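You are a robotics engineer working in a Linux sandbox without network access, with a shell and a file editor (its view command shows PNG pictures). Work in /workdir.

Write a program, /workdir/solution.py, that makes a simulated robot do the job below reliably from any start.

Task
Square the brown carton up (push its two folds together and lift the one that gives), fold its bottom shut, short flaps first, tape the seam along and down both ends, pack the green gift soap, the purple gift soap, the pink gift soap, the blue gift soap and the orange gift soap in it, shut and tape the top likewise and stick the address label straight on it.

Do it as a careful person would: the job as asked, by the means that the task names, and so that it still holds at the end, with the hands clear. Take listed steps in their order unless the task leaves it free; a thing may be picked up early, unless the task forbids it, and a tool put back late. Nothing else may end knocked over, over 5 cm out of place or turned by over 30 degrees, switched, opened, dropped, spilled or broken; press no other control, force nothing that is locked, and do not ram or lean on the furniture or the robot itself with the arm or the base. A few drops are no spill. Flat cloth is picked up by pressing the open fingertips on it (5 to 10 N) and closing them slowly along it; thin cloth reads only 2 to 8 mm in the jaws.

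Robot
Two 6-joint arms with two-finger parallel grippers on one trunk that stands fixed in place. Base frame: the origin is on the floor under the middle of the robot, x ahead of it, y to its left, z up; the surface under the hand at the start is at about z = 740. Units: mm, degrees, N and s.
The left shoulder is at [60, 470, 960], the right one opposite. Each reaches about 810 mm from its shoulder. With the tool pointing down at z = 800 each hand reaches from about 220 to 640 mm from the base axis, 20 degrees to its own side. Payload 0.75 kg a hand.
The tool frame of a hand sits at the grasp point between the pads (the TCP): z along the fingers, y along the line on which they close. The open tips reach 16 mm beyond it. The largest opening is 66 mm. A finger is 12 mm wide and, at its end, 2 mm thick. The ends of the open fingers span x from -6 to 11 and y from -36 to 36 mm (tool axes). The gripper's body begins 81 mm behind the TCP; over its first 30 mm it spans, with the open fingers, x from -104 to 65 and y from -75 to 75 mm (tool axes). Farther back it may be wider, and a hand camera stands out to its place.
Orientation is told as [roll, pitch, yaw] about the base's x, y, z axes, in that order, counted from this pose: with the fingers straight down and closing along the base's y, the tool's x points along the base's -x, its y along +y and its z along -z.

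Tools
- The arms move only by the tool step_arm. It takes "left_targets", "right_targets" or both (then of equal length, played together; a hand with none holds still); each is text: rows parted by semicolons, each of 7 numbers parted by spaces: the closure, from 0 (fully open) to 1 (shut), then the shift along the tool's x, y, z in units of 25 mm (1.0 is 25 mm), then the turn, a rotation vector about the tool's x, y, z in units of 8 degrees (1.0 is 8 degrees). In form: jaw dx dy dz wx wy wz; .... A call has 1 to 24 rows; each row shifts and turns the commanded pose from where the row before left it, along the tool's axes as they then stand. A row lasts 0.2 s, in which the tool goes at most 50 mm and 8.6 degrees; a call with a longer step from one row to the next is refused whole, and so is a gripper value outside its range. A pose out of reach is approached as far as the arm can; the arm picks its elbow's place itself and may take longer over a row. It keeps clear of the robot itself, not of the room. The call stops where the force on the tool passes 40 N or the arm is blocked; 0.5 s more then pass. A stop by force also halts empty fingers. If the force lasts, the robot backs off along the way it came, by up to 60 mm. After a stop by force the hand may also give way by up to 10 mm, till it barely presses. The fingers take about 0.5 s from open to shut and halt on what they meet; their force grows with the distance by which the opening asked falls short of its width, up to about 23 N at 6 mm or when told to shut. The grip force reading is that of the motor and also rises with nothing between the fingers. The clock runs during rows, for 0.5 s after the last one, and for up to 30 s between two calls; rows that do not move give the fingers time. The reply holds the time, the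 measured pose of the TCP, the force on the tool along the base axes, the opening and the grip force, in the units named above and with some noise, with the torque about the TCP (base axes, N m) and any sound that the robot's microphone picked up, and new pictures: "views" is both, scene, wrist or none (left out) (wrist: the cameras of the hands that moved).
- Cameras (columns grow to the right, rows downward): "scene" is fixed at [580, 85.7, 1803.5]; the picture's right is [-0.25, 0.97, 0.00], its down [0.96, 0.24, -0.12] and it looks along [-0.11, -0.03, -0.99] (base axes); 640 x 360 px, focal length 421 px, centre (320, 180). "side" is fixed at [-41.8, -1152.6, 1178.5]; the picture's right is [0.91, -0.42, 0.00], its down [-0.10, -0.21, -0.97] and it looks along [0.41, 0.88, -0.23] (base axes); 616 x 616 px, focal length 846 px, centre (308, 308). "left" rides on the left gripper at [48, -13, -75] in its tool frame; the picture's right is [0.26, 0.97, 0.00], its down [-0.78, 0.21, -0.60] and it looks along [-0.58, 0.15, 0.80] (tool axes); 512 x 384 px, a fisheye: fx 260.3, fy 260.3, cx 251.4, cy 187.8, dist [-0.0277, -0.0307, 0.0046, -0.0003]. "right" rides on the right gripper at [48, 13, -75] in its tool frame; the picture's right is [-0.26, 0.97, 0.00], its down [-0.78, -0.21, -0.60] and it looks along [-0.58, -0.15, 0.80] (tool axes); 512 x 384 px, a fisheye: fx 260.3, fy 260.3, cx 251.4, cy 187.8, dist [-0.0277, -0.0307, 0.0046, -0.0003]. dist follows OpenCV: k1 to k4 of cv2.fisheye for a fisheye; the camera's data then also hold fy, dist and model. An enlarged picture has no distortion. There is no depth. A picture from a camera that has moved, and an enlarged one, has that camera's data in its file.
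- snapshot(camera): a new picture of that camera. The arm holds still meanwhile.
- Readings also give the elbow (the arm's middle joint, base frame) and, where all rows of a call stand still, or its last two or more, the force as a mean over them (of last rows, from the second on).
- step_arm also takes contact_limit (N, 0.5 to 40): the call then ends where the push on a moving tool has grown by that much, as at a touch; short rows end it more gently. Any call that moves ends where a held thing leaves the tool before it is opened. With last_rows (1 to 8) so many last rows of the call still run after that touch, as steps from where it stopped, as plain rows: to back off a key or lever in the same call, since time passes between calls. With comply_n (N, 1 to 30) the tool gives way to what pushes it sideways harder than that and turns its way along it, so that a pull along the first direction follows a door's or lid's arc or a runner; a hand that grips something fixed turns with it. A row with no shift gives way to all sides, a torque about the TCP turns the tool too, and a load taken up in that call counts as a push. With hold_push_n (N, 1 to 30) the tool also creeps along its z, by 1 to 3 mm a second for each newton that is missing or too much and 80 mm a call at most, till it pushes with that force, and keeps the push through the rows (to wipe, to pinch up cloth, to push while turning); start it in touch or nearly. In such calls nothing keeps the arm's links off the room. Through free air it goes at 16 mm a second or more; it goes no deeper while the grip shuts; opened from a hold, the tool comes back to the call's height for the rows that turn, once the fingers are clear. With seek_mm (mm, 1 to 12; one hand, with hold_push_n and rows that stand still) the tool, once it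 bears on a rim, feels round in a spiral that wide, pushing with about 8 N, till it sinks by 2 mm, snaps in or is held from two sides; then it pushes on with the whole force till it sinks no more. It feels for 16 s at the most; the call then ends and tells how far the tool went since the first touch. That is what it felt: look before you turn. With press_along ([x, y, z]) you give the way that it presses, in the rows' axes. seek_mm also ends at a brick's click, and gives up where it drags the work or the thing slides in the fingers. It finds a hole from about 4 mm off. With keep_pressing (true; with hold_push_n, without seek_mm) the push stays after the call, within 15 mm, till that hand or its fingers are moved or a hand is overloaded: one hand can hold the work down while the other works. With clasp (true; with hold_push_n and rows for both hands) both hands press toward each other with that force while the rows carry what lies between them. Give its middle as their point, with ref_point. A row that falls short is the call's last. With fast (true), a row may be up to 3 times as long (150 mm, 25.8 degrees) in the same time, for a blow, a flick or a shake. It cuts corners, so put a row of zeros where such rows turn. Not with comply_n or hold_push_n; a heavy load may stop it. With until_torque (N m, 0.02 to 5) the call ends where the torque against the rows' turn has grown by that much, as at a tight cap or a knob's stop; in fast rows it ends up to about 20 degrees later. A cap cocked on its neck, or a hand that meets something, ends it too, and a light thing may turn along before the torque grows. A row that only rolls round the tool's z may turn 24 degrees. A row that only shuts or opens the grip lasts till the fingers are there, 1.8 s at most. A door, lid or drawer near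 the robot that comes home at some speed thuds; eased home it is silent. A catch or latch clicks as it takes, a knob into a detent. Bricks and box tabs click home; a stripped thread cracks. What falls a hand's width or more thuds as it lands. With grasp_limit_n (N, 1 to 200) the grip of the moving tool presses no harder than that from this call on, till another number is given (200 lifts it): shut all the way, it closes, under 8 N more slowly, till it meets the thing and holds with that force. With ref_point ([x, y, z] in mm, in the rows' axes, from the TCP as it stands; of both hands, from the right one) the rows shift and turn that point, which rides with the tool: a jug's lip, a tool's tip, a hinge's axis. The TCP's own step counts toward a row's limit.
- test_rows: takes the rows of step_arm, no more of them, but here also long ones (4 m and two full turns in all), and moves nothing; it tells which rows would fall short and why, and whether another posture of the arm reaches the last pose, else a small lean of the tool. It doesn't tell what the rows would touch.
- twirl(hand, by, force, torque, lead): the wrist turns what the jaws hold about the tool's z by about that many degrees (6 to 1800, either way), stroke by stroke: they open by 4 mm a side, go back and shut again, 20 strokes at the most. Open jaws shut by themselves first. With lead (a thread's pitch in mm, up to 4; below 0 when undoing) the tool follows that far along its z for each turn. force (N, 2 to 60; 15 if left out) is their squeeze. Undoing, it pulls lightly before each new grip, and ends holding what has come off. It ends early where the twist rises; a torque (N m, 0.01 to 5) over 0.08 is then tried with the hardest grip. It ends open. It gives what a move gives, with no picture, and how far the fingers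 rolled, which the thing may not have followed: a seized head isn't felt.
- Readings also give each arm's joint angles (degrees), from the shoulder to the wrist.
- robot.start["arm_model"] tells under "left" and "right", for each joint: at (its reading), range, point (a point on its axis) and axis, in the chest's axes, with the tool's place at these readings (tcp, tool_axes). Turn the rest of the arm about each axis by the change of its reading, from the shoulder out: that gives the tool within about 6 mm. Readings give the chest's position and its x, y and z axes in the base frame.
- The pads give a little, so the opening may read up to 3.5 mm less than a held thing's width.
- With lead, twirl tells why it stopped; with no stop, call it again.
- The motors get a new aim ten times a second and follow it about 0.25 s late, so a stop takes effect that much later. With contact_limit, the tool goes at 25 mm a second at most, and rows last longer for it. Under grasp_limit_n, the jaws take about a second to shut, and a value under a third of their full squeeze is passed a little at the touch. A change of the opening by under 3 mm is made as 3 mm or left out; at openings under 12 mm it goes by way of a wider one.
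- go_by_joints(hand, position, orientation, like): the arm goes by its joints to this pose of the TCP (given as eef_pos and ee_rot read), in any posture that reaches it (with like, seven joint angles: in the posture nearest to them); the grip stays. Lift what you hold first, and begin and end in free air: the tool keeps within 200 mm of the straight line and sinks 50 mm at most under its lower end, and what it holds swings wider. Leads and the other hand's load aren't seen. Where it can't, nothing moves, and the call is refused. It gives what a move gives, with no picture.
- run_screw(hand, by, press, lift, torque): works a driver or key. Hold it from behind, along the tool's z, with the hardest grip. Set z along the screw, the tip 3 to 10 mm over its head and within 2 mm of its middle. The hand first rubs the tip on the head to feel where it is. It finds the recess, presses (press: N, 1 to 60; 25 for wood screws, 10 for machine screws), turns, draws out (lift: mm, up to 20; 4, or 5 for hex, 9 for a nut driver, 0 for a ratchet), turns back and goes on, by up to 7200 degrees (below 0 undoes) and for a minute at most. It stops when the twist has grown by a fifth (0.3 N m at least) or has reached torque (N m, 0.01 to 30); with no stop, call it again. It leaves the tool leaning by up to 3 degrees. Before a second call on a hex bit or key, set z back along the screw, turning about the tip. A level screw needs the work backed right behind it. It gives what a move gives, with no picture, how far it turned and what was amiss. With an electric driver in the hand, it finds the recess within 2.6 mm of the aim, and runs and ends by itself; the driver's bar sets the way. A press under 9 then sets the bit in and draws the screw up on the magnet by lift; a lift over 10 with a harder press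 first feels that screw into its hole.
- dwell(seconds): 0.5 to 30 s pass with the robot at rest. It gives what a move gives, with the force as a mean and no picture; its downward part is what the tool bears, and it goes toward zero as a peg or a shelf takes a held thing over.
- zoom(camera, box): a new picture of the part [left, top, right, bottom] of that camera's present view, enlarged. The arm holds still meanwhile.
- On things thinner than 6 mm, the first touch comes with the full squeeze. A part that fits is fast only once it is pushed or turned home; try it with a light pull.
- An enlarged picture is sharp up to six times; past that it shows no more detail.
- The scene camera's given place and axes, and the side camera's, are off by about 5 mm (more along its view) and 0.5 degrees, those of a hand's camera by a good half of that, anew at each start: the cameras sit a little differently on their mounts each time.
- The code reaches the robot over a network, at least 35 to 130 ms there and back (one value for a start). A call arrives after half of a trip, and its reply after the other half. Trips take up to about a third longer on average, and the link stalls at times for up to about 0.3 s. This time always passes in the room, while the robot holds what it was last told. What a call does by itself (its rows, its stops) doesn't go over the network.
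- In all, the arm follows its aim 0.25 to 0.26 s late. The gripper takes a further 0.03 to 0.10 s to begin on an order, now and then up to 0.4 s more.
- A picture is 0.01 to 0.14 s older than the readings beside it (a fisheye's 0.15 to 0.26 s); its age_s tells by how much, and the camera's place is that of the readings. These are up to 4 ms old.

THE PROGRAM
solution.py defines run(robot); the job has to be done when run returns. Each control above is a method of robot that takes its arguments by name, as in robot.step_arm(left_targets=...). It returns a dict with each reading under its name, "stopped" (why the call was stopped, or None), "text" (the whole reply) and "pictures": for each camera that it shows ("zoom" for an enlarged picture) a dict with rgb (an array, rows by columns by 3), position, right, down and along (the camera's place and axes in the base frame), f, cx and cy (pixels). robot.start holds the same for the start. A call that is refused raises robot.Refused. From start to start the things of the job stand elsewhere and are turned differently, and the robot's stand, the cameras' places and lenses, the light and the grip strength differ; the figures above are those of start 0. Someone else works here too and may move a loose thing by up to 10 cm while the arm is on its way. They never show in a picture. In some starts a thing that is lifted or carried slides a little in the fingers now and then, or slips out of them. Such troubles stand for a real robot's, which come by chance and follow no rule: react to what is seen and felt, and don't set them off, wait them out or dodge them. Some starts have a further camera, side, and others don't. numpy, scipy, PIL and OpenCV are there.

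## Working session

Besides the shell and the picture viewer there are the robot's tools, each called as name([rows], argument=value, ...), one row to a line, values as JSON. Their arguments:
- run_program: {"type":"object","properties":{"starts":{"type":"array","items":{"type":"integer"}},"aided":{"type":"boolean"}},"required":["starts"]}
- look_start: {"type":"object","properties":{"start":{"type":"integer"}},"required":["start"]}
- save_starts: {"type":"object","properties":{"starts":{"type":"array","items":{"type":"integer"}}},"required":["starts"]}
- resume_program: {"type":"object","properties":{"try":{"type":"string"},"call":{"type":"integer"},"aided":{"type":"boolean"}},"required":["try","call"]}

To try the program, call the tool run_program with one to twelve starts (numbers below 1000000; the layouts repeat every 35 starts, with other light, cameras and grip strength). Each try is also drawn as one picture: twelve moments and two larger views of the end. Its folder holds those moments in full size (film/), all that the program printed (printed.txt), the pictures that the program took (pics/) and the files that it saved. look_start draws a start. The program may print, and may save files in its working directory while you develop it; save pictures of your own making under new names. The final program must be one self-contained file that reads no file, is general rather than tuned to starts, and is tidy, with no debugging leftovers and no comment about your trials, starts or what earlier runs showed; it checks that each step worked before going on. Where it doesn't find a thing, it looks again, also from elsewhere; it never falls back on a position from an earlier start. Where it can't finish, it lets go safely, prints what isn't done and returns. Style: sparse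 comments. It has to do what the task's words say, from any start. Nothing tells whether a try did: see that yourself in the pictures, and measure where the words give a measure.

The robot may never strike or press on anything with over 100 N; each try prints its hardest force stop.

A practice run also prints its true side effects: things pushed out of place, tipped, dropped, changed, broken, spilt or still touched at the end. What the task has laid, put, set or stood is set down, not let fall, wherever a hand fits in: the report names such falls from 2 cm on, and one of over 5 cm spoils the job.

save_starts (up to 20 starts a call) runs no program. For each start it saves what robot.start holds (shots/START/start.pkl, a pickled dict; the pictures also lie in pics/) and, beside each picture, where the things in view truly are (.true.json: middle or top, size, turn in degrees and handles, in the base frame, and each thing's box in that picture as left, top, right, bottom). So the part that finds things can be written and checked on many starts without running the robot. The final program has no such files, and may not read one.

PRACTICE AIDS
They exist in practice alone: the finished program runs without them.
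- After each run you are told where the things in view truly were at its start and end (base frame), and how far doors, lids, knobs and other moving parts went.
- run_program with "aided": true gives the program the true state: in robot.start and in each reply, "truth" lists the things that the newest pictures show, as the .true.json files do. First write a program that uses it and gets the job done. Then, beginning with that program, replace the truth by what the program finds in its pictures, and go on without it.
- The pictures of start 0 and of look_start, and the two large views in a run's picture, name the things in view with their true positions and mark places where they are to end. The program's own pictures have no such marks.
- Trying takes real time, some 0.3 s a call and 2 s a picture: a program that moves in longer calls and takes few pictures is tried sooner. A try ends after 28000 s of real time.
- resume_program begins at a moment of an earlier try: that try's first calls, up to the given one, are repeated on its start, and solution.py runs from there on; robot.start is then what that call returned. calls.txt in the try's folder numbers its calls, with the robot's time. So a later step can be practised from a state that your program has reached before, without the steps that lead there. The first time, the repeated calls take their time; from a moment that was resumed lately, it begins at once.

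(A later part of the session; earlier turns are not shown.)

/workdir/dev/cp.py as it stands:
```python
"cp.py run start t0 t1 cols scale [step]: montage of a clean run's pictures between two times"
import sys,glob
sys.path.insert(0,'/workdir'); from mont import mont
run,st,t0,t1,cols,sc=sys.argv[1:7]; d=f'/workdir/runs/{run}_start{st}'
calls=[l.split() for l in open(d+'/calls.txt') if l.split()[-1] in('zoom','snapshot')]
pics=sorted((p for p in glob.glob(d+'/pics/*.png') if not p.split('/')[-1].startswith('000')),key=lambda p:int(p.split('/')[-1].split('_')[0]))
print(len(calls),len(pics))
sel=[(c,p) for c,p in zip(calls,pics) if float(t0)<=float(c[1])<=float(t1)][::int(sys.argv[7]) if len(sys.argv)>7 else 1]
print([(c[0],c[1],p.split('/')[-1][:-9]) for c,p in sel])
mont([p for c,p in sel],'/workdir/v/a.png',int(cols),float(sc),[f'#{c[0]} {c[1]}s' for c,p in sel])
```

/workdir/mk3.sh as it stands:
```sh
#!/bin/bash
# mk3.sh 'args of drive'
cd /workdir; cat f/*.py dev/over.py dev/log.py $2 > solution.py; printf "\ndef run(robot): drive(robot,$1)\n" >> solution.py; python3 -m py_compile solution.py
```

View /workdir/v/a.png

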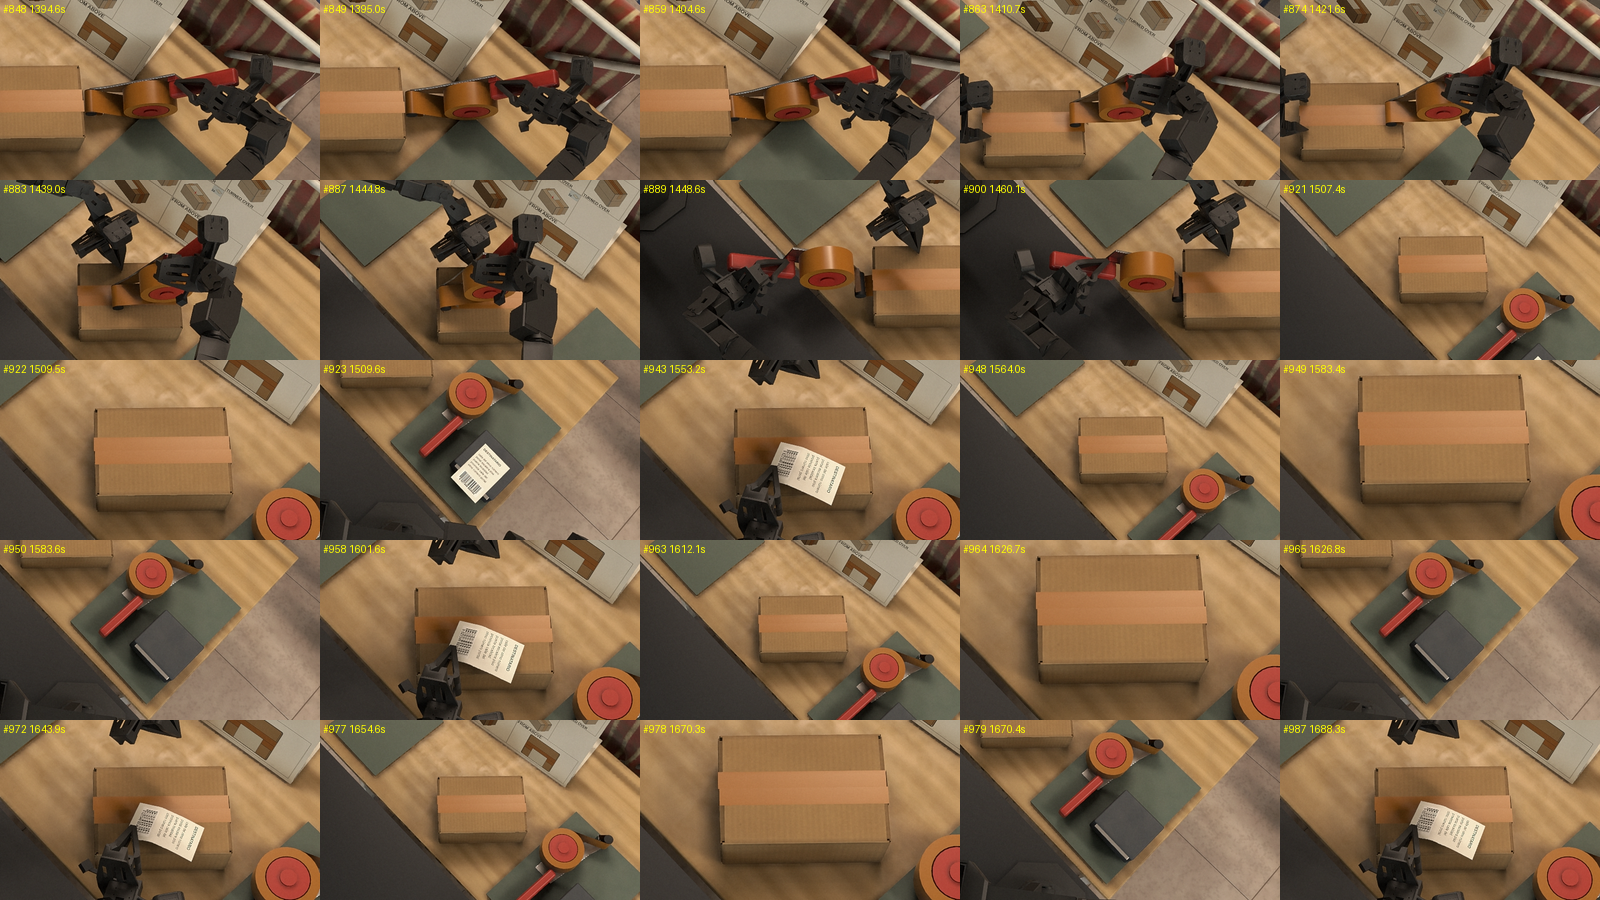

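```bash
cd /workdir && ./mk3.sh "last=5"
```

```text
(no output)
```

run_program(starts=[131,135], aided=true)

```text
start 131: the program ran to its end; ended at 617 s after 397 calls; force stops 0; side effects: none; picture: runs/136_start131/film.png
truly, at the start (base frame, mm): brown carton middle [401.0, 159.0, 742.0], turned -66.0 degrees; green gift soap middle [507.0, 360.0, 764.0], turned 73.0 degrees; brown carton inside top [364.0, 143.0, 818.0], turned -66.0 degrees; purple gift soap middle [545.0, 463.0, 764.0], turned 66.0 degrees; pink gift soap middle [427.0, 389.0, 764.0], turned 68.0 degrees; blue gift soap middle [465.0, 493.0, 764.0], turned 75.0 degrees; orange gift soap middle [366.0, 470.0, 764.0], turned 72.0 degrees; address label middle [365.0, -337.0, 824.0], turned -89.0 degrees; brown carton back bottom flap middle [385.0, -12.0, 751.0], turned to 0.0 degrees (shut 90.0, open 0.0); brown carton back wall middle [461.0, 22.0, 751.0], turned to 178.0 degrees (shut 90.0, open 0.0); brown carton front bottom flap middle [324.0, 125.0, 742.0], turned to 0.0 degrees (shut 90.0, open 0.0); brown carton left bottom flap middle [313.0, 159.0, 748.0], turned to 0.0 degrees (shut 90.0, open 0.0); brown carton back top flap middle [538.0, 56.0, 751.0], turned to 0.0 degrees (shut 90.0, open 0.0); brown carton left wall middle [386.0, 191.0, 748.0], turned to 2.0 degrees (shut 90.0, open 0.0); red tape gun middle [451.0, -209.0, 778.0], turned 1.0 degrees; brown carton front top flap middle [477.0, 193.0, 742.0], turned to 0.0 degrees (shut 90.0, open 0.0)
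truly, at the end (base frame, mm): brown carton middle [337.0, -53.0, 861.0], turned -37.0 degrees; green gift soap middle [507.0, 360.0, 764.0], turned 73.0 degrees; brown carton inside top [384.0, 8.0, 901.0], turned -37.0 degrees; purple gift soap middle [545.0, 463.0, 764.0], turned 66.0 degrees; pink gift soap middle [427.0, 389.0, 764.0], turned 68.0 degrees; blue gift soap middle [465.0, 493.0, 764.0], turned 75.0 degrees; orange gift soap middle [366.0, 470.0, 764.0], turned 72.0 degrees; address label middle [365.0, -337.0, 824.0], turned -89.0 degrees
truly, parts that move: brown carton back bottom flap turns from 90 (shut) to 0 (open) degrees: 0 at the start, -1.6 to 90.4 on the way, 90.3 at the end; brown carton back wall turns from 90 (shut) to 0 (open) degrees: 178 at the start, 45 to 178 on the way, 91.8 at the end; brown carton front bottom flap turns from 90 (shut) to 0 (open) degrees: 0 at the start, -5.1 to 90.4 on the way, 90.2 at the end; brown carton left bottom flap turns from 90 (shut) to 0 (open) degrees: 0 at the start, 0 to 152.7 on the way, 91.2 at the end; brown carton back top flap turns from 90 (shut) to 0 (open) degrees: 0 at the start, 0 to 2 on the way, 2 at the end; brown carton left wall turns from 90 (shut) to 0 (open) degrees: 2 at the start, 2 to 135 on the way, 88.2 at the end; brown carton front top flap turns from 90 (shut) to 0 (open) degrees: 0 at the start, 0 to 5 on the way, 0.9 at the end; brown carton left top flap turns from 90 (shut) to 0 (open) degrees: 0 at the start, 0 to 0 on the way, 0 at the end

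start 135: the program ran to its end; ended at 627 s after 406 calls; force stops 0; side effects: none; picture: runs/136_start135/film.png
truly, at the start (base frame, mm): brown carton middle [351.0, 55.0, 742.0], turned -100.0 degrees; green gift soap middle [346.0, 420.0, 764.0], turned -103.0 degrees; brown carton inside top [312.0, 62.0, 818.0], turned -100.0 degrees; purple gift soap middle [316.0, 314.0, 764.0], turned -110.0 degrees; pink gift soap middle [428.0, 397.0, 764.0], turned -108.0 degrees; blue gift soap middle [397.0, 291.0, 764.0], turned -101.0 degrees; orange gift soap middle [494.0, 321.0, 764.0], turned -104.0 degrees; address label middle [329.0, -418.0, 824.0], turned -88.0 degrees; brown carton front bottom flap middle [268.0, 70.0, 742.0], turned to 0.0 degrees (shut 90.0, open 0.0); brown carton left bottom flap middle [278.0, 104.0, 748.0], turned to 0.0 degrees (shut 90.0, open 0.0); brown carton left wall middle [357.0, 90.0, 748.0], turned to 2.0 degrees (shut 90.0, open 0.0); brown carton back bottom flap middle [242.0, -78.0, 751.0], turned to 0.0 degrees (shut 90.0, open 0.0); brown carton back wall middle [325.0, -92.0, 751.0], turned to 178.0 degrees (shut 90.0, open 0.0); brown carton front top flap middle [433.0, 41.0, 742.0], turned to 0.0 degrees (shut 90.0, open 0.0); brown carton left top flap middle [436.0, 76.0, 748.0], turned to 0.0 degrees (shut 90.0, open 0.0); brown carton back top flap middle [408.0, -107.0, 751.0], turned to 0.0 degrees (shut 90.0, open 0.0)
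truly, at the end (base frame, mm): brown carton middle [319.0, -122.0, 861.0], turned -42.0 degrees; green gift soap middle [346.0, 420.0, 764.0], turned -103.0 degrees; brown carton inside top [371.0, -65.0, 901.0], turned -42.0 degrees; purple gift soap middle [316.0, 315.0, 764.0], turned -110.0 degrees; pink gift soap middle [427.0, 397.0, 764.0], turned -108.0 degrees; blue gift soap middle [397.0, 291.0, 764.0], turned -101.0 degrees; orange gift soap middle [494.0, 321.0, 764.0], turned -104.0 degrees; address label middle [329.0, -418.0, 824.0], turned -88.0 degrees
truly, parts that move: brown carton front bottom flap turns from 90 (shut) to 0 (open) degrees: 0 at the start, -8.6 to 90.3 on the way, 90.2 at the end; brown carton left bottom flap turns from 90 (shut) to 0 (open) degrees: 0 at the start, 0 to 153.1 on the way, 91.5 at the end; brown carton left wall turns from 90 (shut) to 0 (open) degrees: 2 at the start, 2 to 135 on the way, 87.4 at the end; brown carton back bottom flap turns from 90 (shut) to 0 (open) degrees: 0 at the start, -1.8 to 90.4 on the way, 90.3 at the end; brown carton back wall turns from 90 (shut) to 0 (open) degrees: 178 at the start, 45 to 178 on the way, 92.6 at the end; brown carton front top flap turns from 90 (shut) to 0 (open) degrees: 0 at the start, 0 to 3.9 on the way, 0.9 at the end; brown carton left top flap turns from 90 (shut) to 0 (open) degrees: 0 at the start, 0 to 1.7 on the way, 1.3 at the end; brown carton back top flap turns from 90 (shut) to 0 (open) degrees: 0 at the start, -0.1 to 1.9 on the way, 1.9 at the end
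```

```bash
cd /workdir; for s in 131 135; do grep -E "zero" runs/136_start$s/log.txt | cut -c1-200; sed -n '/tape the bottom/,$p' runs/136_start$s/log.txt | cut -c1-190; done; python3 dev/cp.py 135 135 400 2050 6 0.4 | cut -c1-50 >/dev/null;  grep -E "zoom" runs/135_start135/calls.txt | awk '{printf "%s ", int($2)}'
```

```text
#53 zero [ 0.7  0.   0.1 -2.7  0.7 -2.4] [-0.4 -0.2 -0.3  2.   0.7  1. ] bounds 256 -135 318 Thing(middle=array([632. ,  93.6, 740. ]), angle=np.float64(2.0)) n 9
#243 == 5 tape the bottom t408 real422
#252 followed 5 l at [92. -1. 10.] lag [ 0.  1. -5.] push [-1. -1. -8.]
#255 end hold_shut lz916
#261 glance (array([ 2., -1.]), -1)
#273 gap 23.1 N 11.3 lag [ 1.3 -0.9  0.7]
#276 gap 21.9 N 23.7 lag [2.4 3.  3.4]
#277 end take_gun lz916 rz887
#280 see -1 [ 0.  2.  0. -2. -0.] 0.57 goal [-138.   -3.  -43.] read [-139.   -6.  -47.] F0 g21.9 true [-145.   -5.  -56.] [ 0. -1. -0.] tls -48 9 -4
#281 see -1 [ 0.  2.  0. -2. -0.] 0.58 goal [-138.   -2.  -42.] read [-139.   -5.  -47.] F0 g21.9 true [-144.   -5.  -54.] [ 0. -1. -1.] tls -48 9 -4
#286 FORCE r 27 [26.  4. -9.] [ 11.  46.  62.  70.  70. -49.] ['stroke', 'land', 'roll']
#288 FORCE r 28 [26.  2. -8.] [ 11.  46.  62.  70.  70. -49.] ['stroke', 'stroke', 'land']
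#291 FORCE r 29 [28.  1. -8.] [ 12.  46.  63.  71.  70. -50.] ['stroke', 'stroke', 'land']
#292 see -1 [ 1.  0.  0. -1. -1.] 0.54 goal [-122.   -3.  -45.] read [-122.   -3.  -44.] F5 g22.0 true [-127.   -1.  -53.] [ 1. -1.  1.] tls -48 10 -3
#293 NOTE heard: rip
#294 NOTE heard: rip
#295 stroke (-1, -46, -2, 2) True 2 goal [-124.   -0.   -5.] read [-121.   -1.   -8.] F5 g22.4 true [-128.    2.  -18.] [ 1. -4.  3.] tls -45 11 -3
#297 see 0 [ 1. -1.  0.  0. -1.] 0.50 goal [-89.   6.  34.] read [-87.  10.  38.] F0 g22.0 true [-93.  10.  32.] [ 1. -1.  1.] tls -21 3 -4
#302 NOTE heard: rip
#308 see 0 [ 2.  1.  0. -3.  2.] 0.44 goal [-91.  -1.  11.] read [-94.   1.   9.] F5 g22.7 true [-88.   3.  14.] [ 1.  4. -3.] tls -25 0 -3
#309 NOTE heard: rip
#310 NOTE heard: rip, rip
#311 stroke (0, -91, 30, 3) True 4 goal [31.  3. 13.] read [18.  3. 12.] F5 g22.8 true [17. -5. 14.] [ 4.  3. -3.] tls -22 -0 1
#318 FORCE l 28 [-8.  8. 26.] [ 37.  24.  93.  49.  46. -82.] ['run_tape', 'run_tape', 'hold_down']
#319 FORCE l 30 [-7.  4. 29.] [ 37.  23.  92.  48.  46. -82.] ['run_tape', 'run_tape', 'hold_down']
#320 see 0 [ 3.  2.  0.  3. -2.] 0.44 goal [20. -3. 11.] read [ 9. -3. 10.] F5 g22.9 true [19. -1. 14.] [ 3.  5. -2.] tls -22 0 -2
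#321 NOTE heard: rip, rip
#322 NOTE heard: rip
#323 stroke (0, 30, 103, 2) True 3 goal [103.   3.  12.] read [92.  3. 12.] F5 g22.8 true [99. -5. 14.] [ 6.  4. -3.] tls -22 -0 1
#325 see 0 [ 2. -2.  0.  3. -2.] 0.47 goal [90.  6. 25.] read [89.  5. 23.] F0 g21.9 true [95. -0. 23.] [ 3. -4. -4.] tls -18 5 6
#327 see 1 [ 3.  0.  0.  4. -3.] 0.26 goal [141.   1. -23.] read [144.   3. -23.] F0 g21.8 true [146.   6. -27.] [ 3.  0. -0.] tls 51 17 3
#331 FORCE r 27 [-6. 26. -7.] [101.  45.  57. -81.  75.  46.] ['lift', 'go', 'trim']
#332 FORCE r 28 [-5. 26. -7.] [ 99.  44.  58. -81.  75.  46.] ['stroke', 'land', 'roll']
#335 NOTE heard: rip
#338 see 1 [ 9. 11.  0.  4. -4.] 0.30 goal [127. -15. -23.] read [127. -14. -26.] F4 g24.1 true [130. -12. -32.] [ 9. 12. -0.] tls 49 14 -4
#343 see 1 [12. 10.  0.  4. -4.] 0.24 goal [144. -10. -20.] read [147.  -8. -21.] F0 g23.6 true [148.   1. -25.] [11. 12.  2.] tls 52 16 -1
#348 FORCE r 27 [-4. 26. -6.] [ 99.  45.  60. -85.  70.  37.] ['stroke', 'land', 'roll']
#354 see 1 [13. 10.  0.  4. -4.] 0.26 goal [127.  -1. -20.] read [127.   0. -22.] F4 g23.6 true [128.  11. -25.] [11. 12.  2.] tls 54 15 0
#360 FORCE r 27 [-4. 25. -9.] [100.  50.  58. -87.  71.  41.] ['lift', 'go', 'trim']
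#362 see 1 [13.  9.  0.  4. -4.] 0.24 goal [145.   1. -19.] read [148.   3. -20.] F0 g23.6 true [150.  13. -23.] [12. 12.  2.] tls 53 15 2
#369 FORCE r 30 [-7. 28. -7.] [ 98.  45.  59. -86.  71.  37.] ['stroke', 'stroke', 'land']
#373 see 1 [14. 11.  0.  4. -4.] 0.26 goal [128.  -1. -20.] read [128.   0. -22.] F5 g23.9 true [128.  10. -25.] [13. 13.  3.] tls 53 15 -2
#374 NOTE heard: rip
#376 stroke (1, -16, -60, 2) True 2 goal [124.   0. -60.] read [124.   1. -61.] F5 g23.9 true [128.  10. -68.] [13. 13.  2.] tls 55 14 -0
#380 ends {1, -1}
#383 NOTE heard: snap
#391 gap 22.6 N 9.7 lag [-1.4 -1.2 -2.5]
#394 end put_gun
#396 look on its [383  10  53  88  90  90  90  90] moved [0 4 0] true-est [ 2.5 -3.4 -1. ] -2 w? b[? 91 90 90] t[? ? 1 2]
#397 taped 1.00
#397 DONE t615 real727
#53 zero [ 0.6 -0.1 -0.3  0.3 -1.9  2.3] [-0.4 -0.3 -0.3 -0.9  1.2  1.8] bounds 214 -221 245 Thing(middle=array([594. , -20.2, 740. ]), angle=np.float64(0.0)) n 10
#215 == 5 tape the bottom t376 real403
#226 followed 6 l at [91. -1.  8.] lag [ 1.  1. -3.] push [  1.   1. -10.]
#229 end hold_shut lz917
#235 glance (array([-1.,  2.]), 0)
#248 gap 23.2 N 10.5 lag [-0.1  0.6  0.2]
#251 gap 21.9 N 21.1 lag [-1.5  1.  -0.4]
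#252 end take_gun lz917 rz890
#255 see -1 [ 1.  0.  0. -1. -1.] 0.36 goal [-141.   -2.  -45.] read [-144.   -3.  -47.] F0 g21.9 true [-145.   -0.  -52.] [ 0.  0. -0.] tls -50 -0 -2
#256 see -1 [ 0.  1.  0. -1. -1.] 0.37 goal [-141.   -2.  -45.] read [-144.   -3.  -46.] F0 g21.9 true [-145.   -0.  -52.] [ 0.  0. -0.] tls -50 -0 -2
#267 see -1 [ 2. -1.  0. -1. -0.] 0.37 goal [-124.   -3.  -45.] read [-124.   -3.  -44.] F5 g22.1 true [-127.   -3.  -52.] [ 2. -2. -0.] tls -50 1 -0
#269 NOTE heard: rip
#275 see -1 [ 2. -5.  0. -2.  1.] 0.34 goal [-139.    1.  -44.] read [-140.    0.  -47.] F0 g23.2 true [-145.    7.  -59.] [ 0. -5.  4.] tls -49 -2 -5
#280 NOTE heard: snap
#286 see -1 [ 2. -5.  0. -1. -0.] 0.33 goal [-122.   -2.  -44.] read [-122.   -0.  -43.] F4 g23.2 true [-128.    6.  -58.] [ 1. -6.  4.] tls -48 -1 -4
#288 NOTE heard: rip
#294 see -1 [ 3. -6.  0. -2.  0.] 0.33 goal [-139.   -1.  -42.] read [-138.   -1.  -43.] F0 g23.5 true [-144.    5.  -58.] [ 2. -7.  3.] tls -49 -1 -4
#299 NOTE heard: snap
#305 see -1 [ 4. -8.  0. -1. -0.] 0.35 goal [-123.   -3.  -44.] read [-123.   -3.  -44.] F5 g23.7 true [-127.    5.  -56.] [ 2. -9.  2.] tls -49 1 -3
#306 NOTE heard: rip
#307 NOTE heard: rip
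#308 stroke (-1, -46, -2, 2) True 4 goal [-124.    0.   -2.] read [-124.   -0.   -2.] F5 g23.7 true [-127.    4.  -11.] [ 3. -9.  1.] tls -49 2 -1
#310 see 0 [ 5.  1.  0.  3. -4.] 0.15 goal [-79.   5.  45.] read [-75.   8.  47.] F0 g23.0 true [-87.   7.  29.] [  3. -10.  -3.] tls -23 3 2
#315 NOTE heard: rip
#321 see 0 [ 6.  9.  0. -2. -3.] 0.20 goal [-80.  -2.  20.] read [-79.  -4.  19.] F5 g23.5 true [-80.  -2.  14.] [ 5.  6. -4.] tls -26 -0 -0
#322 NOTE heard: rip
#323 NOTE heard: rip, rip
#324 stroke (0, -91, 30, 3) True 4 goal [30.  3. 15.] read [19.  0. 14.] F5 g23.5 true [25. -5. 14.] [ 7.  7. -4.] tls -23 -0 2
#330 FORCE l 29 [-7.  8. 28.] [ 44.  35.  72.  39.  55. -78.] ['run_tape', 'run_tape', 'hold_down']
#331 see 0 [ 5.  6.  0. -2. -2.] 0.20 goal [28.  7. 13.] read [17.  4. 12.] F5 g23.5 true [25. -6. 14.] [ 7.  7. -4.] tls -23 -0 2
#332 NOTE heard: rip
#333 NOTE heard: rip
#334 stroke (0, 30, 103, 2) True 2 goal [103.   3.  14.] read [94.  2. 14.] F5 g23.5 true [98. -8. 13.] [ 7.  7. -3.] tls -23 -1 2
#336 see 0 [ 2.  2.  0. -2. -3.] 0.19 goal [91. 10. 25.] read [92.  8. 26.] F0 g21.9 true [91. 12. 20.] [1. 3. 1.] tls -18 5 0
#338 see 1 [ 2.  1.  0.  0. -4.] 0.28 goal [137.   3. -14.] read [139.   2. -17.] F0 g21.9 true [140.   1. -20.] [ 1. -0. -1.] tls 56 8 5
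#348 NOTE heard: rip
#349 see 1 [ 9. 11.  0.  0. -4.] 0.26 goal [127. -20. -22.] read [127. -14. -22.] F4 g24.2 true [130. -13. -27.] [ 8. 11. -1.] tls 52 8 -5
#354 see 1 [11. 10.  0.  0. -4.] 0.19 goal [145.  -3. -20.] read [145.  -2. -21.] F0 g23.7 true [146.  -1. -25.] [10. 12.  1.] tls 55 11 0
#365 see 1 [11.  9.  0. -0. -4.] 0.16 goal [126.  -1. -20.] read [126.   1. -17.] F4 g23.5 true [129.   5. -24.] [10. 11.  1.] tls 57 6 -0
#373 see 1 [11.  9.  0. -0. -4.] 0.16 goal [145.   1. -20.] read [147.   1. -22.] F0 g23.5 true [148.   5. -27.] [ 9. 10.  1.] tls 57 6 2
#380 FORCE r 28 [-6. 27. -7.] [ 97.  45.  58. -75.  79.  26.] ['stroke', 'stroke', 'land']
#384 see 1 [11. 10.  0. -0. -4.] 0.18 goal [126.   1. -20.] read [126.   5. -19.] F5 g23.7 true [128.   8. -24.] [10. 12.  1.] tls 57 6 -1
#385 NOTE heard: rip
#387 stroke (1, -16, -60, 2) True 2 goal [125.  -0. -60.] read [125.   4. -58.] F5 g24.2 true [128.   4. -65.] [11. 13.  1.] tls 59 4 -0
#389 NOTE heard: snap
#390 ends {1, -1}
#400 gap 23.0 N 9.9 lag [-0.1 -1.8 -1. ]
#403 end put_gun
#405 look on its [375 -71  47  89  90  90  90  90] moved [1 5 0] true-est [-2.3  3.  -1. ] -2 w? b[? 92 90 90] t[? ? 1 2]
#406 taped 1.00
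#406 DONE t626 real795
16 20 28 34 38 52 56 64 70 74 80 80 88 91 93 132 163 237 274 325 373 379 407 435 435 445 452 463 482 488 492 503 507 518 527 538 585 587 630 671 725 727 727 738 773 775 775 783 815 818 818 826 860 862 862 871 904 906 906 914 946 985 1017 1120 1126 1154 1183 1183 1194 1198 1209 1215 1225 1243 1249 1252 1263 1311 1313 1337 1366 1366 1377 1384 1395 1413 1418 1422 1434 1439 1449 1496 1499 1522 1550 1550 1561 1567 1578 1596 1602 1606 1617 1664 1668 1686 1712 1738 1739 1749 1759 1769 1778 1787 1793 1805 1824 1830 1834 1845 1849 1860 1868 1880 1927 1929 1929 1972 1998 2000 2000 2043 2045 
```

```bash
cd /workdir; cat dev/t_snd.py dev/t_land.py
```

```text
import re,sys,glob
for D in sorted(sum((glob.glob(f'/workdir/runs/{r}_start*') for r in sys.argv[2:]),[])):
    out=''; st=''
    for l in open(D+'/log.txt'):
        if ' look ' in l: st='B' if 'on its' in l else 'T'
        if 'end take_gun' in l: out=D.split('/')[-1].replace('_start',' ')+' '+st+l.split()[0]
        if not out: continue
        if 'heard' in l: out+=' '+''.join(w[0] for w in l.split('heard:')[1].replace(',',' ').split())
        m=re.search(r'true \[([^\]]*)\]',l)
        if m and ' F0' not in l:
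            B=[int(float(v)) for v in m[1].split()]; face=l.split()[2].strip('(,'); t=l.split('tls')[1].split()
            out+=' [%d,%d%s]'%(B[2] if face!='0' else B[0],B[1],' t'+t[0]+'w'+t[2] if face=='-1' and 'stroke' in l else '')+(' |' if 'stroke' in l else '')
        if 'ends' in l or 'TROUBLE' in l:
            if st in sys.argv[1]: print(out[:210]+(' !' if 'TROU' in l else ''))
            out=''
import re,glob,sys,numpy as np
num=lambda s:[float(x) for x in s.split()]
rows={-1:[],0:[],1:[]}
for run in sys.argv[1:]:
  for f in sorted(glob.glob(f'/workdir/runs/{run}_start*/log.txt')):
    seq=[];grip=0
    for ln in open(f):
        m=re.match(r'#\d+ gap \S+ N (\S+)',ln)
        if m: grip=float(m[1])
        m=re.match(r'#(\d+) see (-?\d) \[(.*?)\] \S+ goal \[(.*?)\] read \[(.*?)\] F(\d+) g(\S+)(?: true \[(.*?)\])?',ln)
        if m and int(m[6])>0: seq.append((num(m[5])[1],num(m[8])[1] if m[8] else np.nan,num(m[3])[1]))
        m=re.match(r'#(\d+) stroke \((-?\d), (-?\d+).*?\) (\w+) (\d+) goal \[(.*?)\] read \[(.*?)\] F(\d+) g(\S+)(?: true \[(.*?)\])?',ln)
        if m:
            rows[int(m[2])].append((f.split('/')[3],m[1],m[3],grip,seq,m[4],num(m[10])[1] if m[10] else np.nan)); seq=[]
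for k,v in rows.items():
    a=np.array([r[4][0] for r in v if r[4] and r[2]!='30']); print('face',k,'n',len(a),'first believed %.1f±%.1f true %.1f±%.1f diff %.1f±%.1f'%(a[:,0].mean(),a[:,0].std(),np.nanmean(a[:,1]),np.nanstd(a[:,1]),np.nanmean(a[:,1]-a[:,0]),np.nanstd(a[:,1]-a[:,0])),'end %.1f±%.1f'%(np.nanmean([r[6] for r in v]),np.nanstd([r[6] for r in v])))
    for r in v:
        if len(r[4])>1: print('  ',r[0],r[1],r[2],'N%.0f'%r[3],' '.join('%+.0f/%+.0f(p%.0f)'%s for s in r[4]),r[5],r[6])
```

```bash
cd /workdir && python3 dev/cp.py 135 135 1150 1930 8 0.31 > /dev/null
```

```text
(no output)
```

View /workdir/v/a.png

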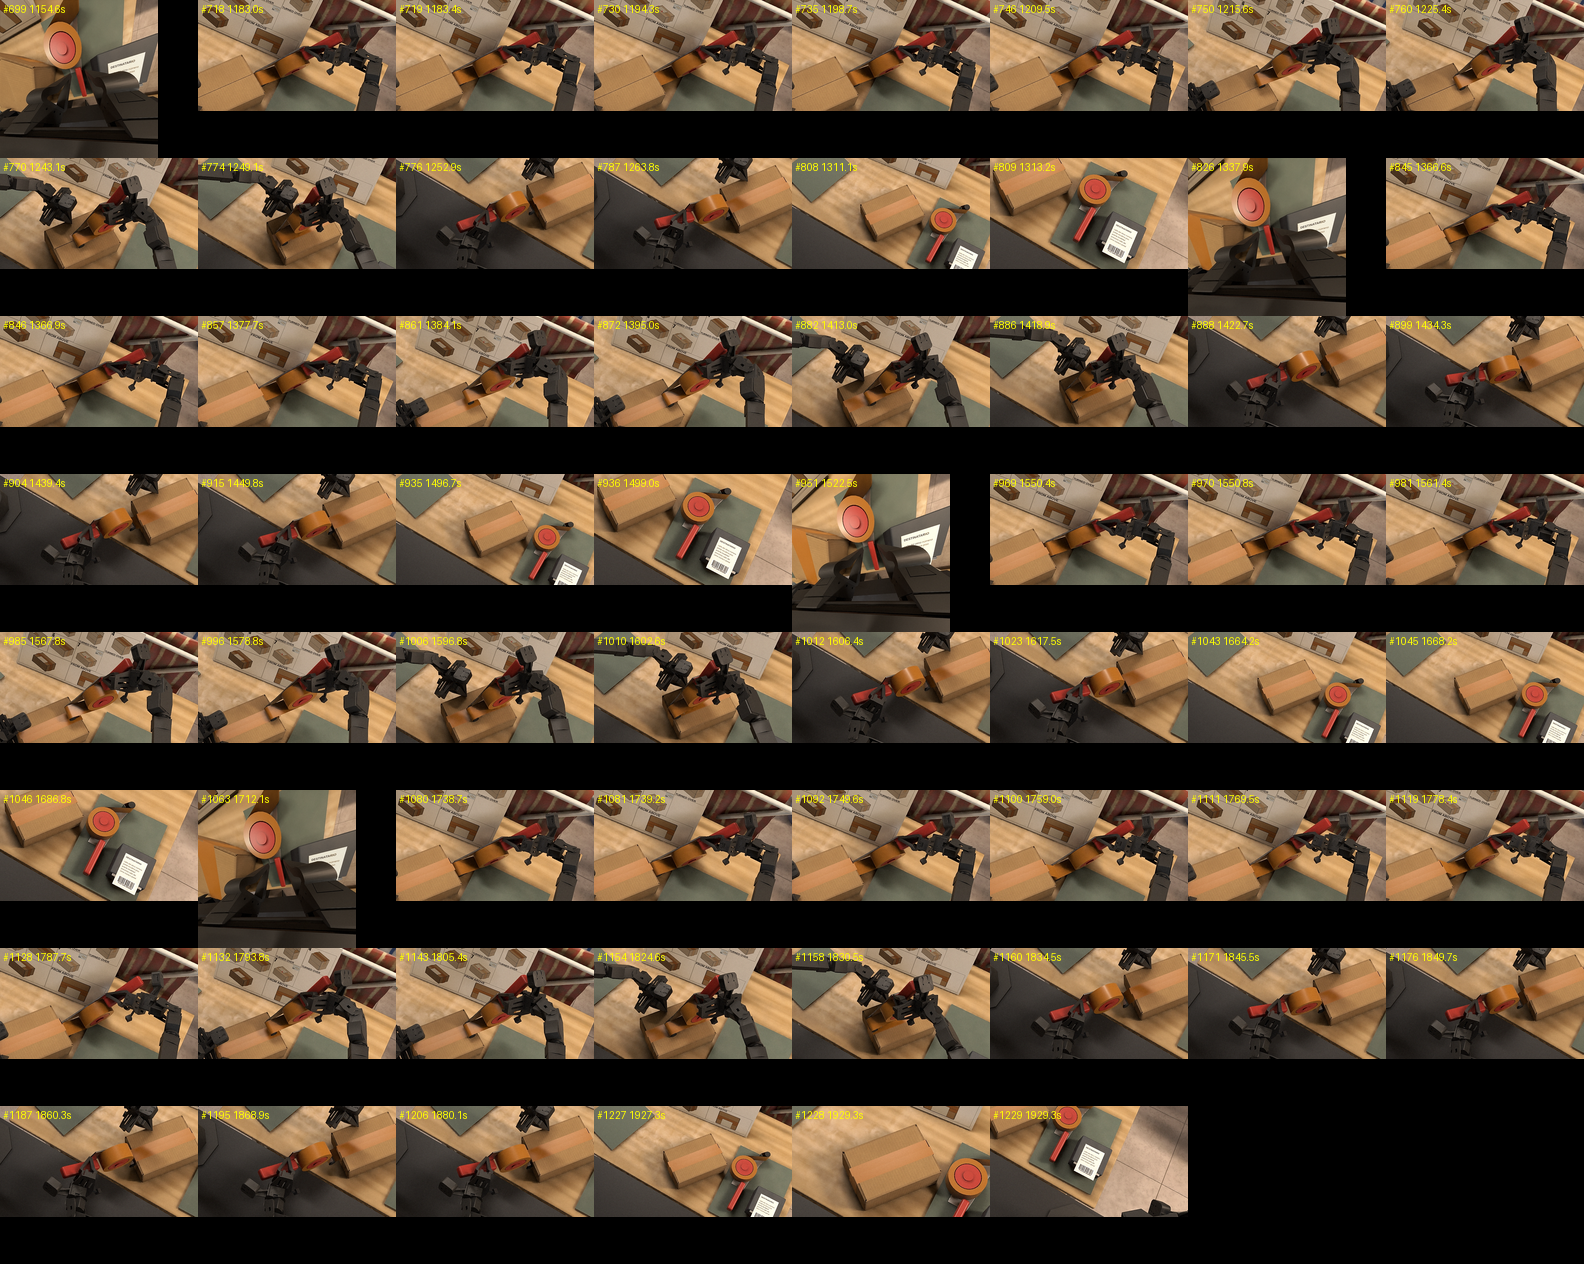

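```bash
cd /workdir/dev && python3 t_snd.py T 133 134 | cut -c1-200; echo; python3 t_snd.py B 134 136 | cut -c1-200
```

```text
133 104 T#783 r r [-55,-10] r [-53,3] r srr [-15,1 t-47w1] | r [-86,-4] [-86,5] rr rr [28,2] | [28,3] rr r [102,7] | r [-22,0] r sr [-62,1] | s
133 109 T#711 r [-51,-3] sr r [-9,-5 t-46w2] | r r [-92,4] r rr [22,-8] | [24,-3] r r [95,-1] | r [-20,1] r sr [-60,0] | s
133 112 T#709 r [-58,-6] r sr sr [-49,0] sr sr [-54,-2] rsr r [-7,2 t-46w-2] | r [-98,-8] rr rr [22,-3] | [23,-3] r r [99,-5] | r [-21,-2] [-22,16] r sr [-66,3] | s
133 116 T#808 r r [-53,1] rsr r [-13,-5 t-44w3] | r [-79,-4] rr rr [24,-12] | [26,-8] r r [102,-8] | r r [-18,-8] r sr [-61,-8] | s
133 119 T#765 r [-49,1] sr r [-4,5 t-48w-3] | r r [-97,1] rr rr [21,4] | [23,8] r r [91,8] | r [-18,0] r sr [-60,-3] | s
133 122 T#687 r sr sr [-45,-3] sr r [-3,-5 t-46w-0] | r [-89,1] rr rr [23,-7] | [25,-7] r r [96,1] | r r [-15,-11] [-17,8] r [-63,8] | s
133 124 T#676 r [-52,-1] rsr r [-16,-2 t-43w-2] | r [-103,-6] rr rr [14,-3] | [15,-4] rr r [93,-6] | r [-24,-5] r sr [-63,-2] | s
133 126 T#729 r [-42,-1] r r [-4,-1 t-46w-1] | r [-85,2] rr rr [32,4] | r [33,0] r r [106,7] | r [-21,1] r sr [-62,-6] | s
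133 128 T#660 r sr [-46,2] sr r [-7,4 t-47w-1] | r [-93,3] rr rr [22,-1] | [24,1] r r [94,-1] | r r [-21,-1] r sr [-61,-1] | s
133 133 T#738 r [-47,2] sr r [-2,2 t-48w0] | r [-94,5] rr rr [22,-2] | [23,1] r r [102,-2] | r [-13,0] [-16,-7] r [-56,-15] | s
133 137 T#742 r [-51,8] sr r [-18,0 t-45w-2] | r r [-92,-10] rr rr [26,-1] | [27,-9] r r [96,2] | r [-23,0] [-29,-17] r sr [-66,-12] | s
133 169 T#772 r sr sr [-46,-1] sr r s r [-44,-2] r r [11,3 t-52w-1] | r [-85,-7] rr rr [29,-9] | [32,-3] r r [98,0] | r [-23,-6] [-22,8] [-20,3] r sr sr [-21,1] r sr [-67,0] | s
133 169 T#974 r [-49,13] r [-51,-3] r sr [-12,2 t-47w-2] | sr [-80,0] rr rr [27,-2] | [27,-6] rr r [103,4] | r [-25,2] rsr [-63,4] | s
134 105 T#699 r [-48,0] sr r [-6,2 t-48w2] | r [-91,1] rr rr [22,-2] | [23,-2] r r [102,0] | r [-21,3] r sr [-66,2] | s
134 106 T#741 r [-50,-2] sr r [-6,-2 t-48w1] | r [-87,0] rr rr [19,-1] | [21,-5] r r [98,9] | r r [-18,1] r rsr [-59,8] | s
134 107 T#708 r [-51,-5] sr r [-14,-2 t-47w1] | r [-91,4] rr rr [23,-2] | [24,-3] r r [100,-5] | r [-19,3] [-21,-8] sr sr [-20,-8] r sr sr [-20,-10] r sr [-64,-11] | s
134 107 T#875 !
134 107 T#932 r [-47,0] sr r [-7,-1 t-47w2] | r [-90,2] rr rr [25,-6] | [25,-6] rr r [100,1] | r [-26,0] [-23,-7] sr sr [-23,-9] r sr sr [-20,-9] r sr [-62,-11] | s
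134 107 T#1102 r sr [-47,-2] sr r [-6,0 t-48w2] | r [-92,-3] rr rr [28,-2] | [27,-3] r r [101,0] | r [-24,2] [-21,-4] rsr [-62,-11] | s
134 108 T#752 r [-49,0] sr r [-8,2 t-48w1] | r r [-92,0] rr rr [22,-1] | [21,2] r r [96,-2] | r [-24,1] r sr [-70,0] | rs
134 110 T#673 r [-49,-2] sr r [-6,5 t-48w1] | r [-92,4] rr rr [30,0] | [31,0] r r [107,2] | r r [-18,6] r sr [-64,5] | s
134 111 T#728 r [-43,0] r r [6,3 t-50w0] | r r [-95,-7] rr rr [28,-9] | [30,-9] r r [100,-2] | r [-20,-1] r sr [-59,-3] | s
134 114 T#734 r [-41,8] r r [9,6 t-50w1] | r [-93,4] r rr [22,-2] | [22,-6] r r [94,4] | r [-13,4] r rsr [-58,0] | s
134 115 T#693 r [-48,3] sr r [-6,4 t-49w2] | r [-93,0] rr rr [22,1] | [24,4] r r [101,4] | r [-23,6] r sr [-71,2] | rs
134 117 T#714 r [-48,2] sr r [-6,1 t-49w2] | r [-97,-5] rr rr [17,1] | [18,1] r r [91,3] | r [-18,-1] r sr [-60,-1] | s
134 118 T#737 r [-50,1] sr r [-10,2 t-47w2] | r [-92,0] rr rr [24,1] | [26,-3] r r [97,3] | r [-23,10] r sr [-67,2] | s
134 120 T#692 r [-50,-5] sr r [-13,-3 t-47w3] | r [-93,-6] rr rr [27,-5] | [26,-10] r r [106,-10] | r [-25,-2] rsr [-71,-4] | r s
134 130 T#704 r [-57,-10] r [-54,-2] r sr sr [-53,-12] [-52,2] sr r [-16,4 t-48w1] | r r r [-94,0] r rr [19,4] | [21,-4] r r [93,11] | r [-22,4] r sr [-64,3] | s

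134 105 B#253 [-46,2] r r [-4,0 t-50w-2] | r [-100,1] rr rr [16,-1] | [16,2] r r [94,7] | r [-20,-4] r [-65,-5] | s
134 106 B#270 [-46,1] r r [-5,5 t-49w-3] | r [-81,2] rr rr [21,-5] | [23,-4] [33,2] r r [98,2] | r [-12,2] r r [-52,7] | s
134 107 B#258 r [-45,0] r r [-6,1 t-48w-2] | r [-96,0] rr rrr [22,4] | [23,0] r r [102,0] | r r r [-17,-3] r [-58,3] | s
134 108 B#262 [-48,3] r r [-6,4 t-50w-4] | r [-92,-1] rr rr [23,4] | [23,-1] r r [96,13] | r [-24,3] r [-66,-1] | s
134 110 B#246 [-47,4] r r [-2,4 t-50w-2] | r [-100,0] rr rr [17,7] | r [22,6] r r [96,8] | r [-18,6] r [-63,3] | s
134 111 B#281 [-46,-1] r r [-5,-4 t-49w-1] | r [-95,1] rr rr [25,-1] | [24,0] r r [99,1] | r [-16,-1] r [-57,-3] | s
134 114 B#258 r [-38,5] r r [14,2 t-52w-1] | [-94,0] rr rr [21,0] | r [22,0] r r [94,2] | r [-12,7] [-14,-2] [-13,-1] r r [-57,3] | s
134 115 B#253 [-47,0] r r [-5,4 t-49w-1] | r r [-89,3] r rr [23,-1] | [25,3] r r [101,-1] | r [-22,4] r [-66,-1] | s
134 117 B#243 [-47,2] r r [-4,0 t-50w-2] | r [-96,0] rr rr [13,0] | [16,-4] r r [89,0] | r [-22,0] r [-63,-2] | s
134 118 B#257 [-49,7] r r [-9,6 t-48w-3] | r [-94,-1] rr rr [20,5] | [21,5] r r [99,4] | r [-24,7] r [-67,1] | s
134 120 B#250 [-48,0] r r [-7,5 t-49w-3] | r [-86,2] r rr [25,-6] | [27,-3] r r [99,0] | r [-21,3] r [-62,-4] | s
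134 130 B#255 [-53,0] r r [-8,1 t-49w-2] | r [-99,-3] rr rr [20,3] | [20,2] r rr [93,-2] | r r [-21,2] r [-66,-3] | s
136 131 B#277 [-53,-1] r r [-18,2 t-45w-3] | r [-88,3] r rr [17,-5] | [19,-1] rr r [99,-5] | r [-32,-12] [-25,11] [-25,10] r [-68,10] |
136 135 B#252 [-52,-3] r s [-58,6] r s [-56,5] r r [-11,4 t-49w-1] | r [-80,-2] r rr [25,-5] | [25,-6] r r [98,-8] | r [-27,-13] [-24,5] [-24,8] r [-65,4] | s
```

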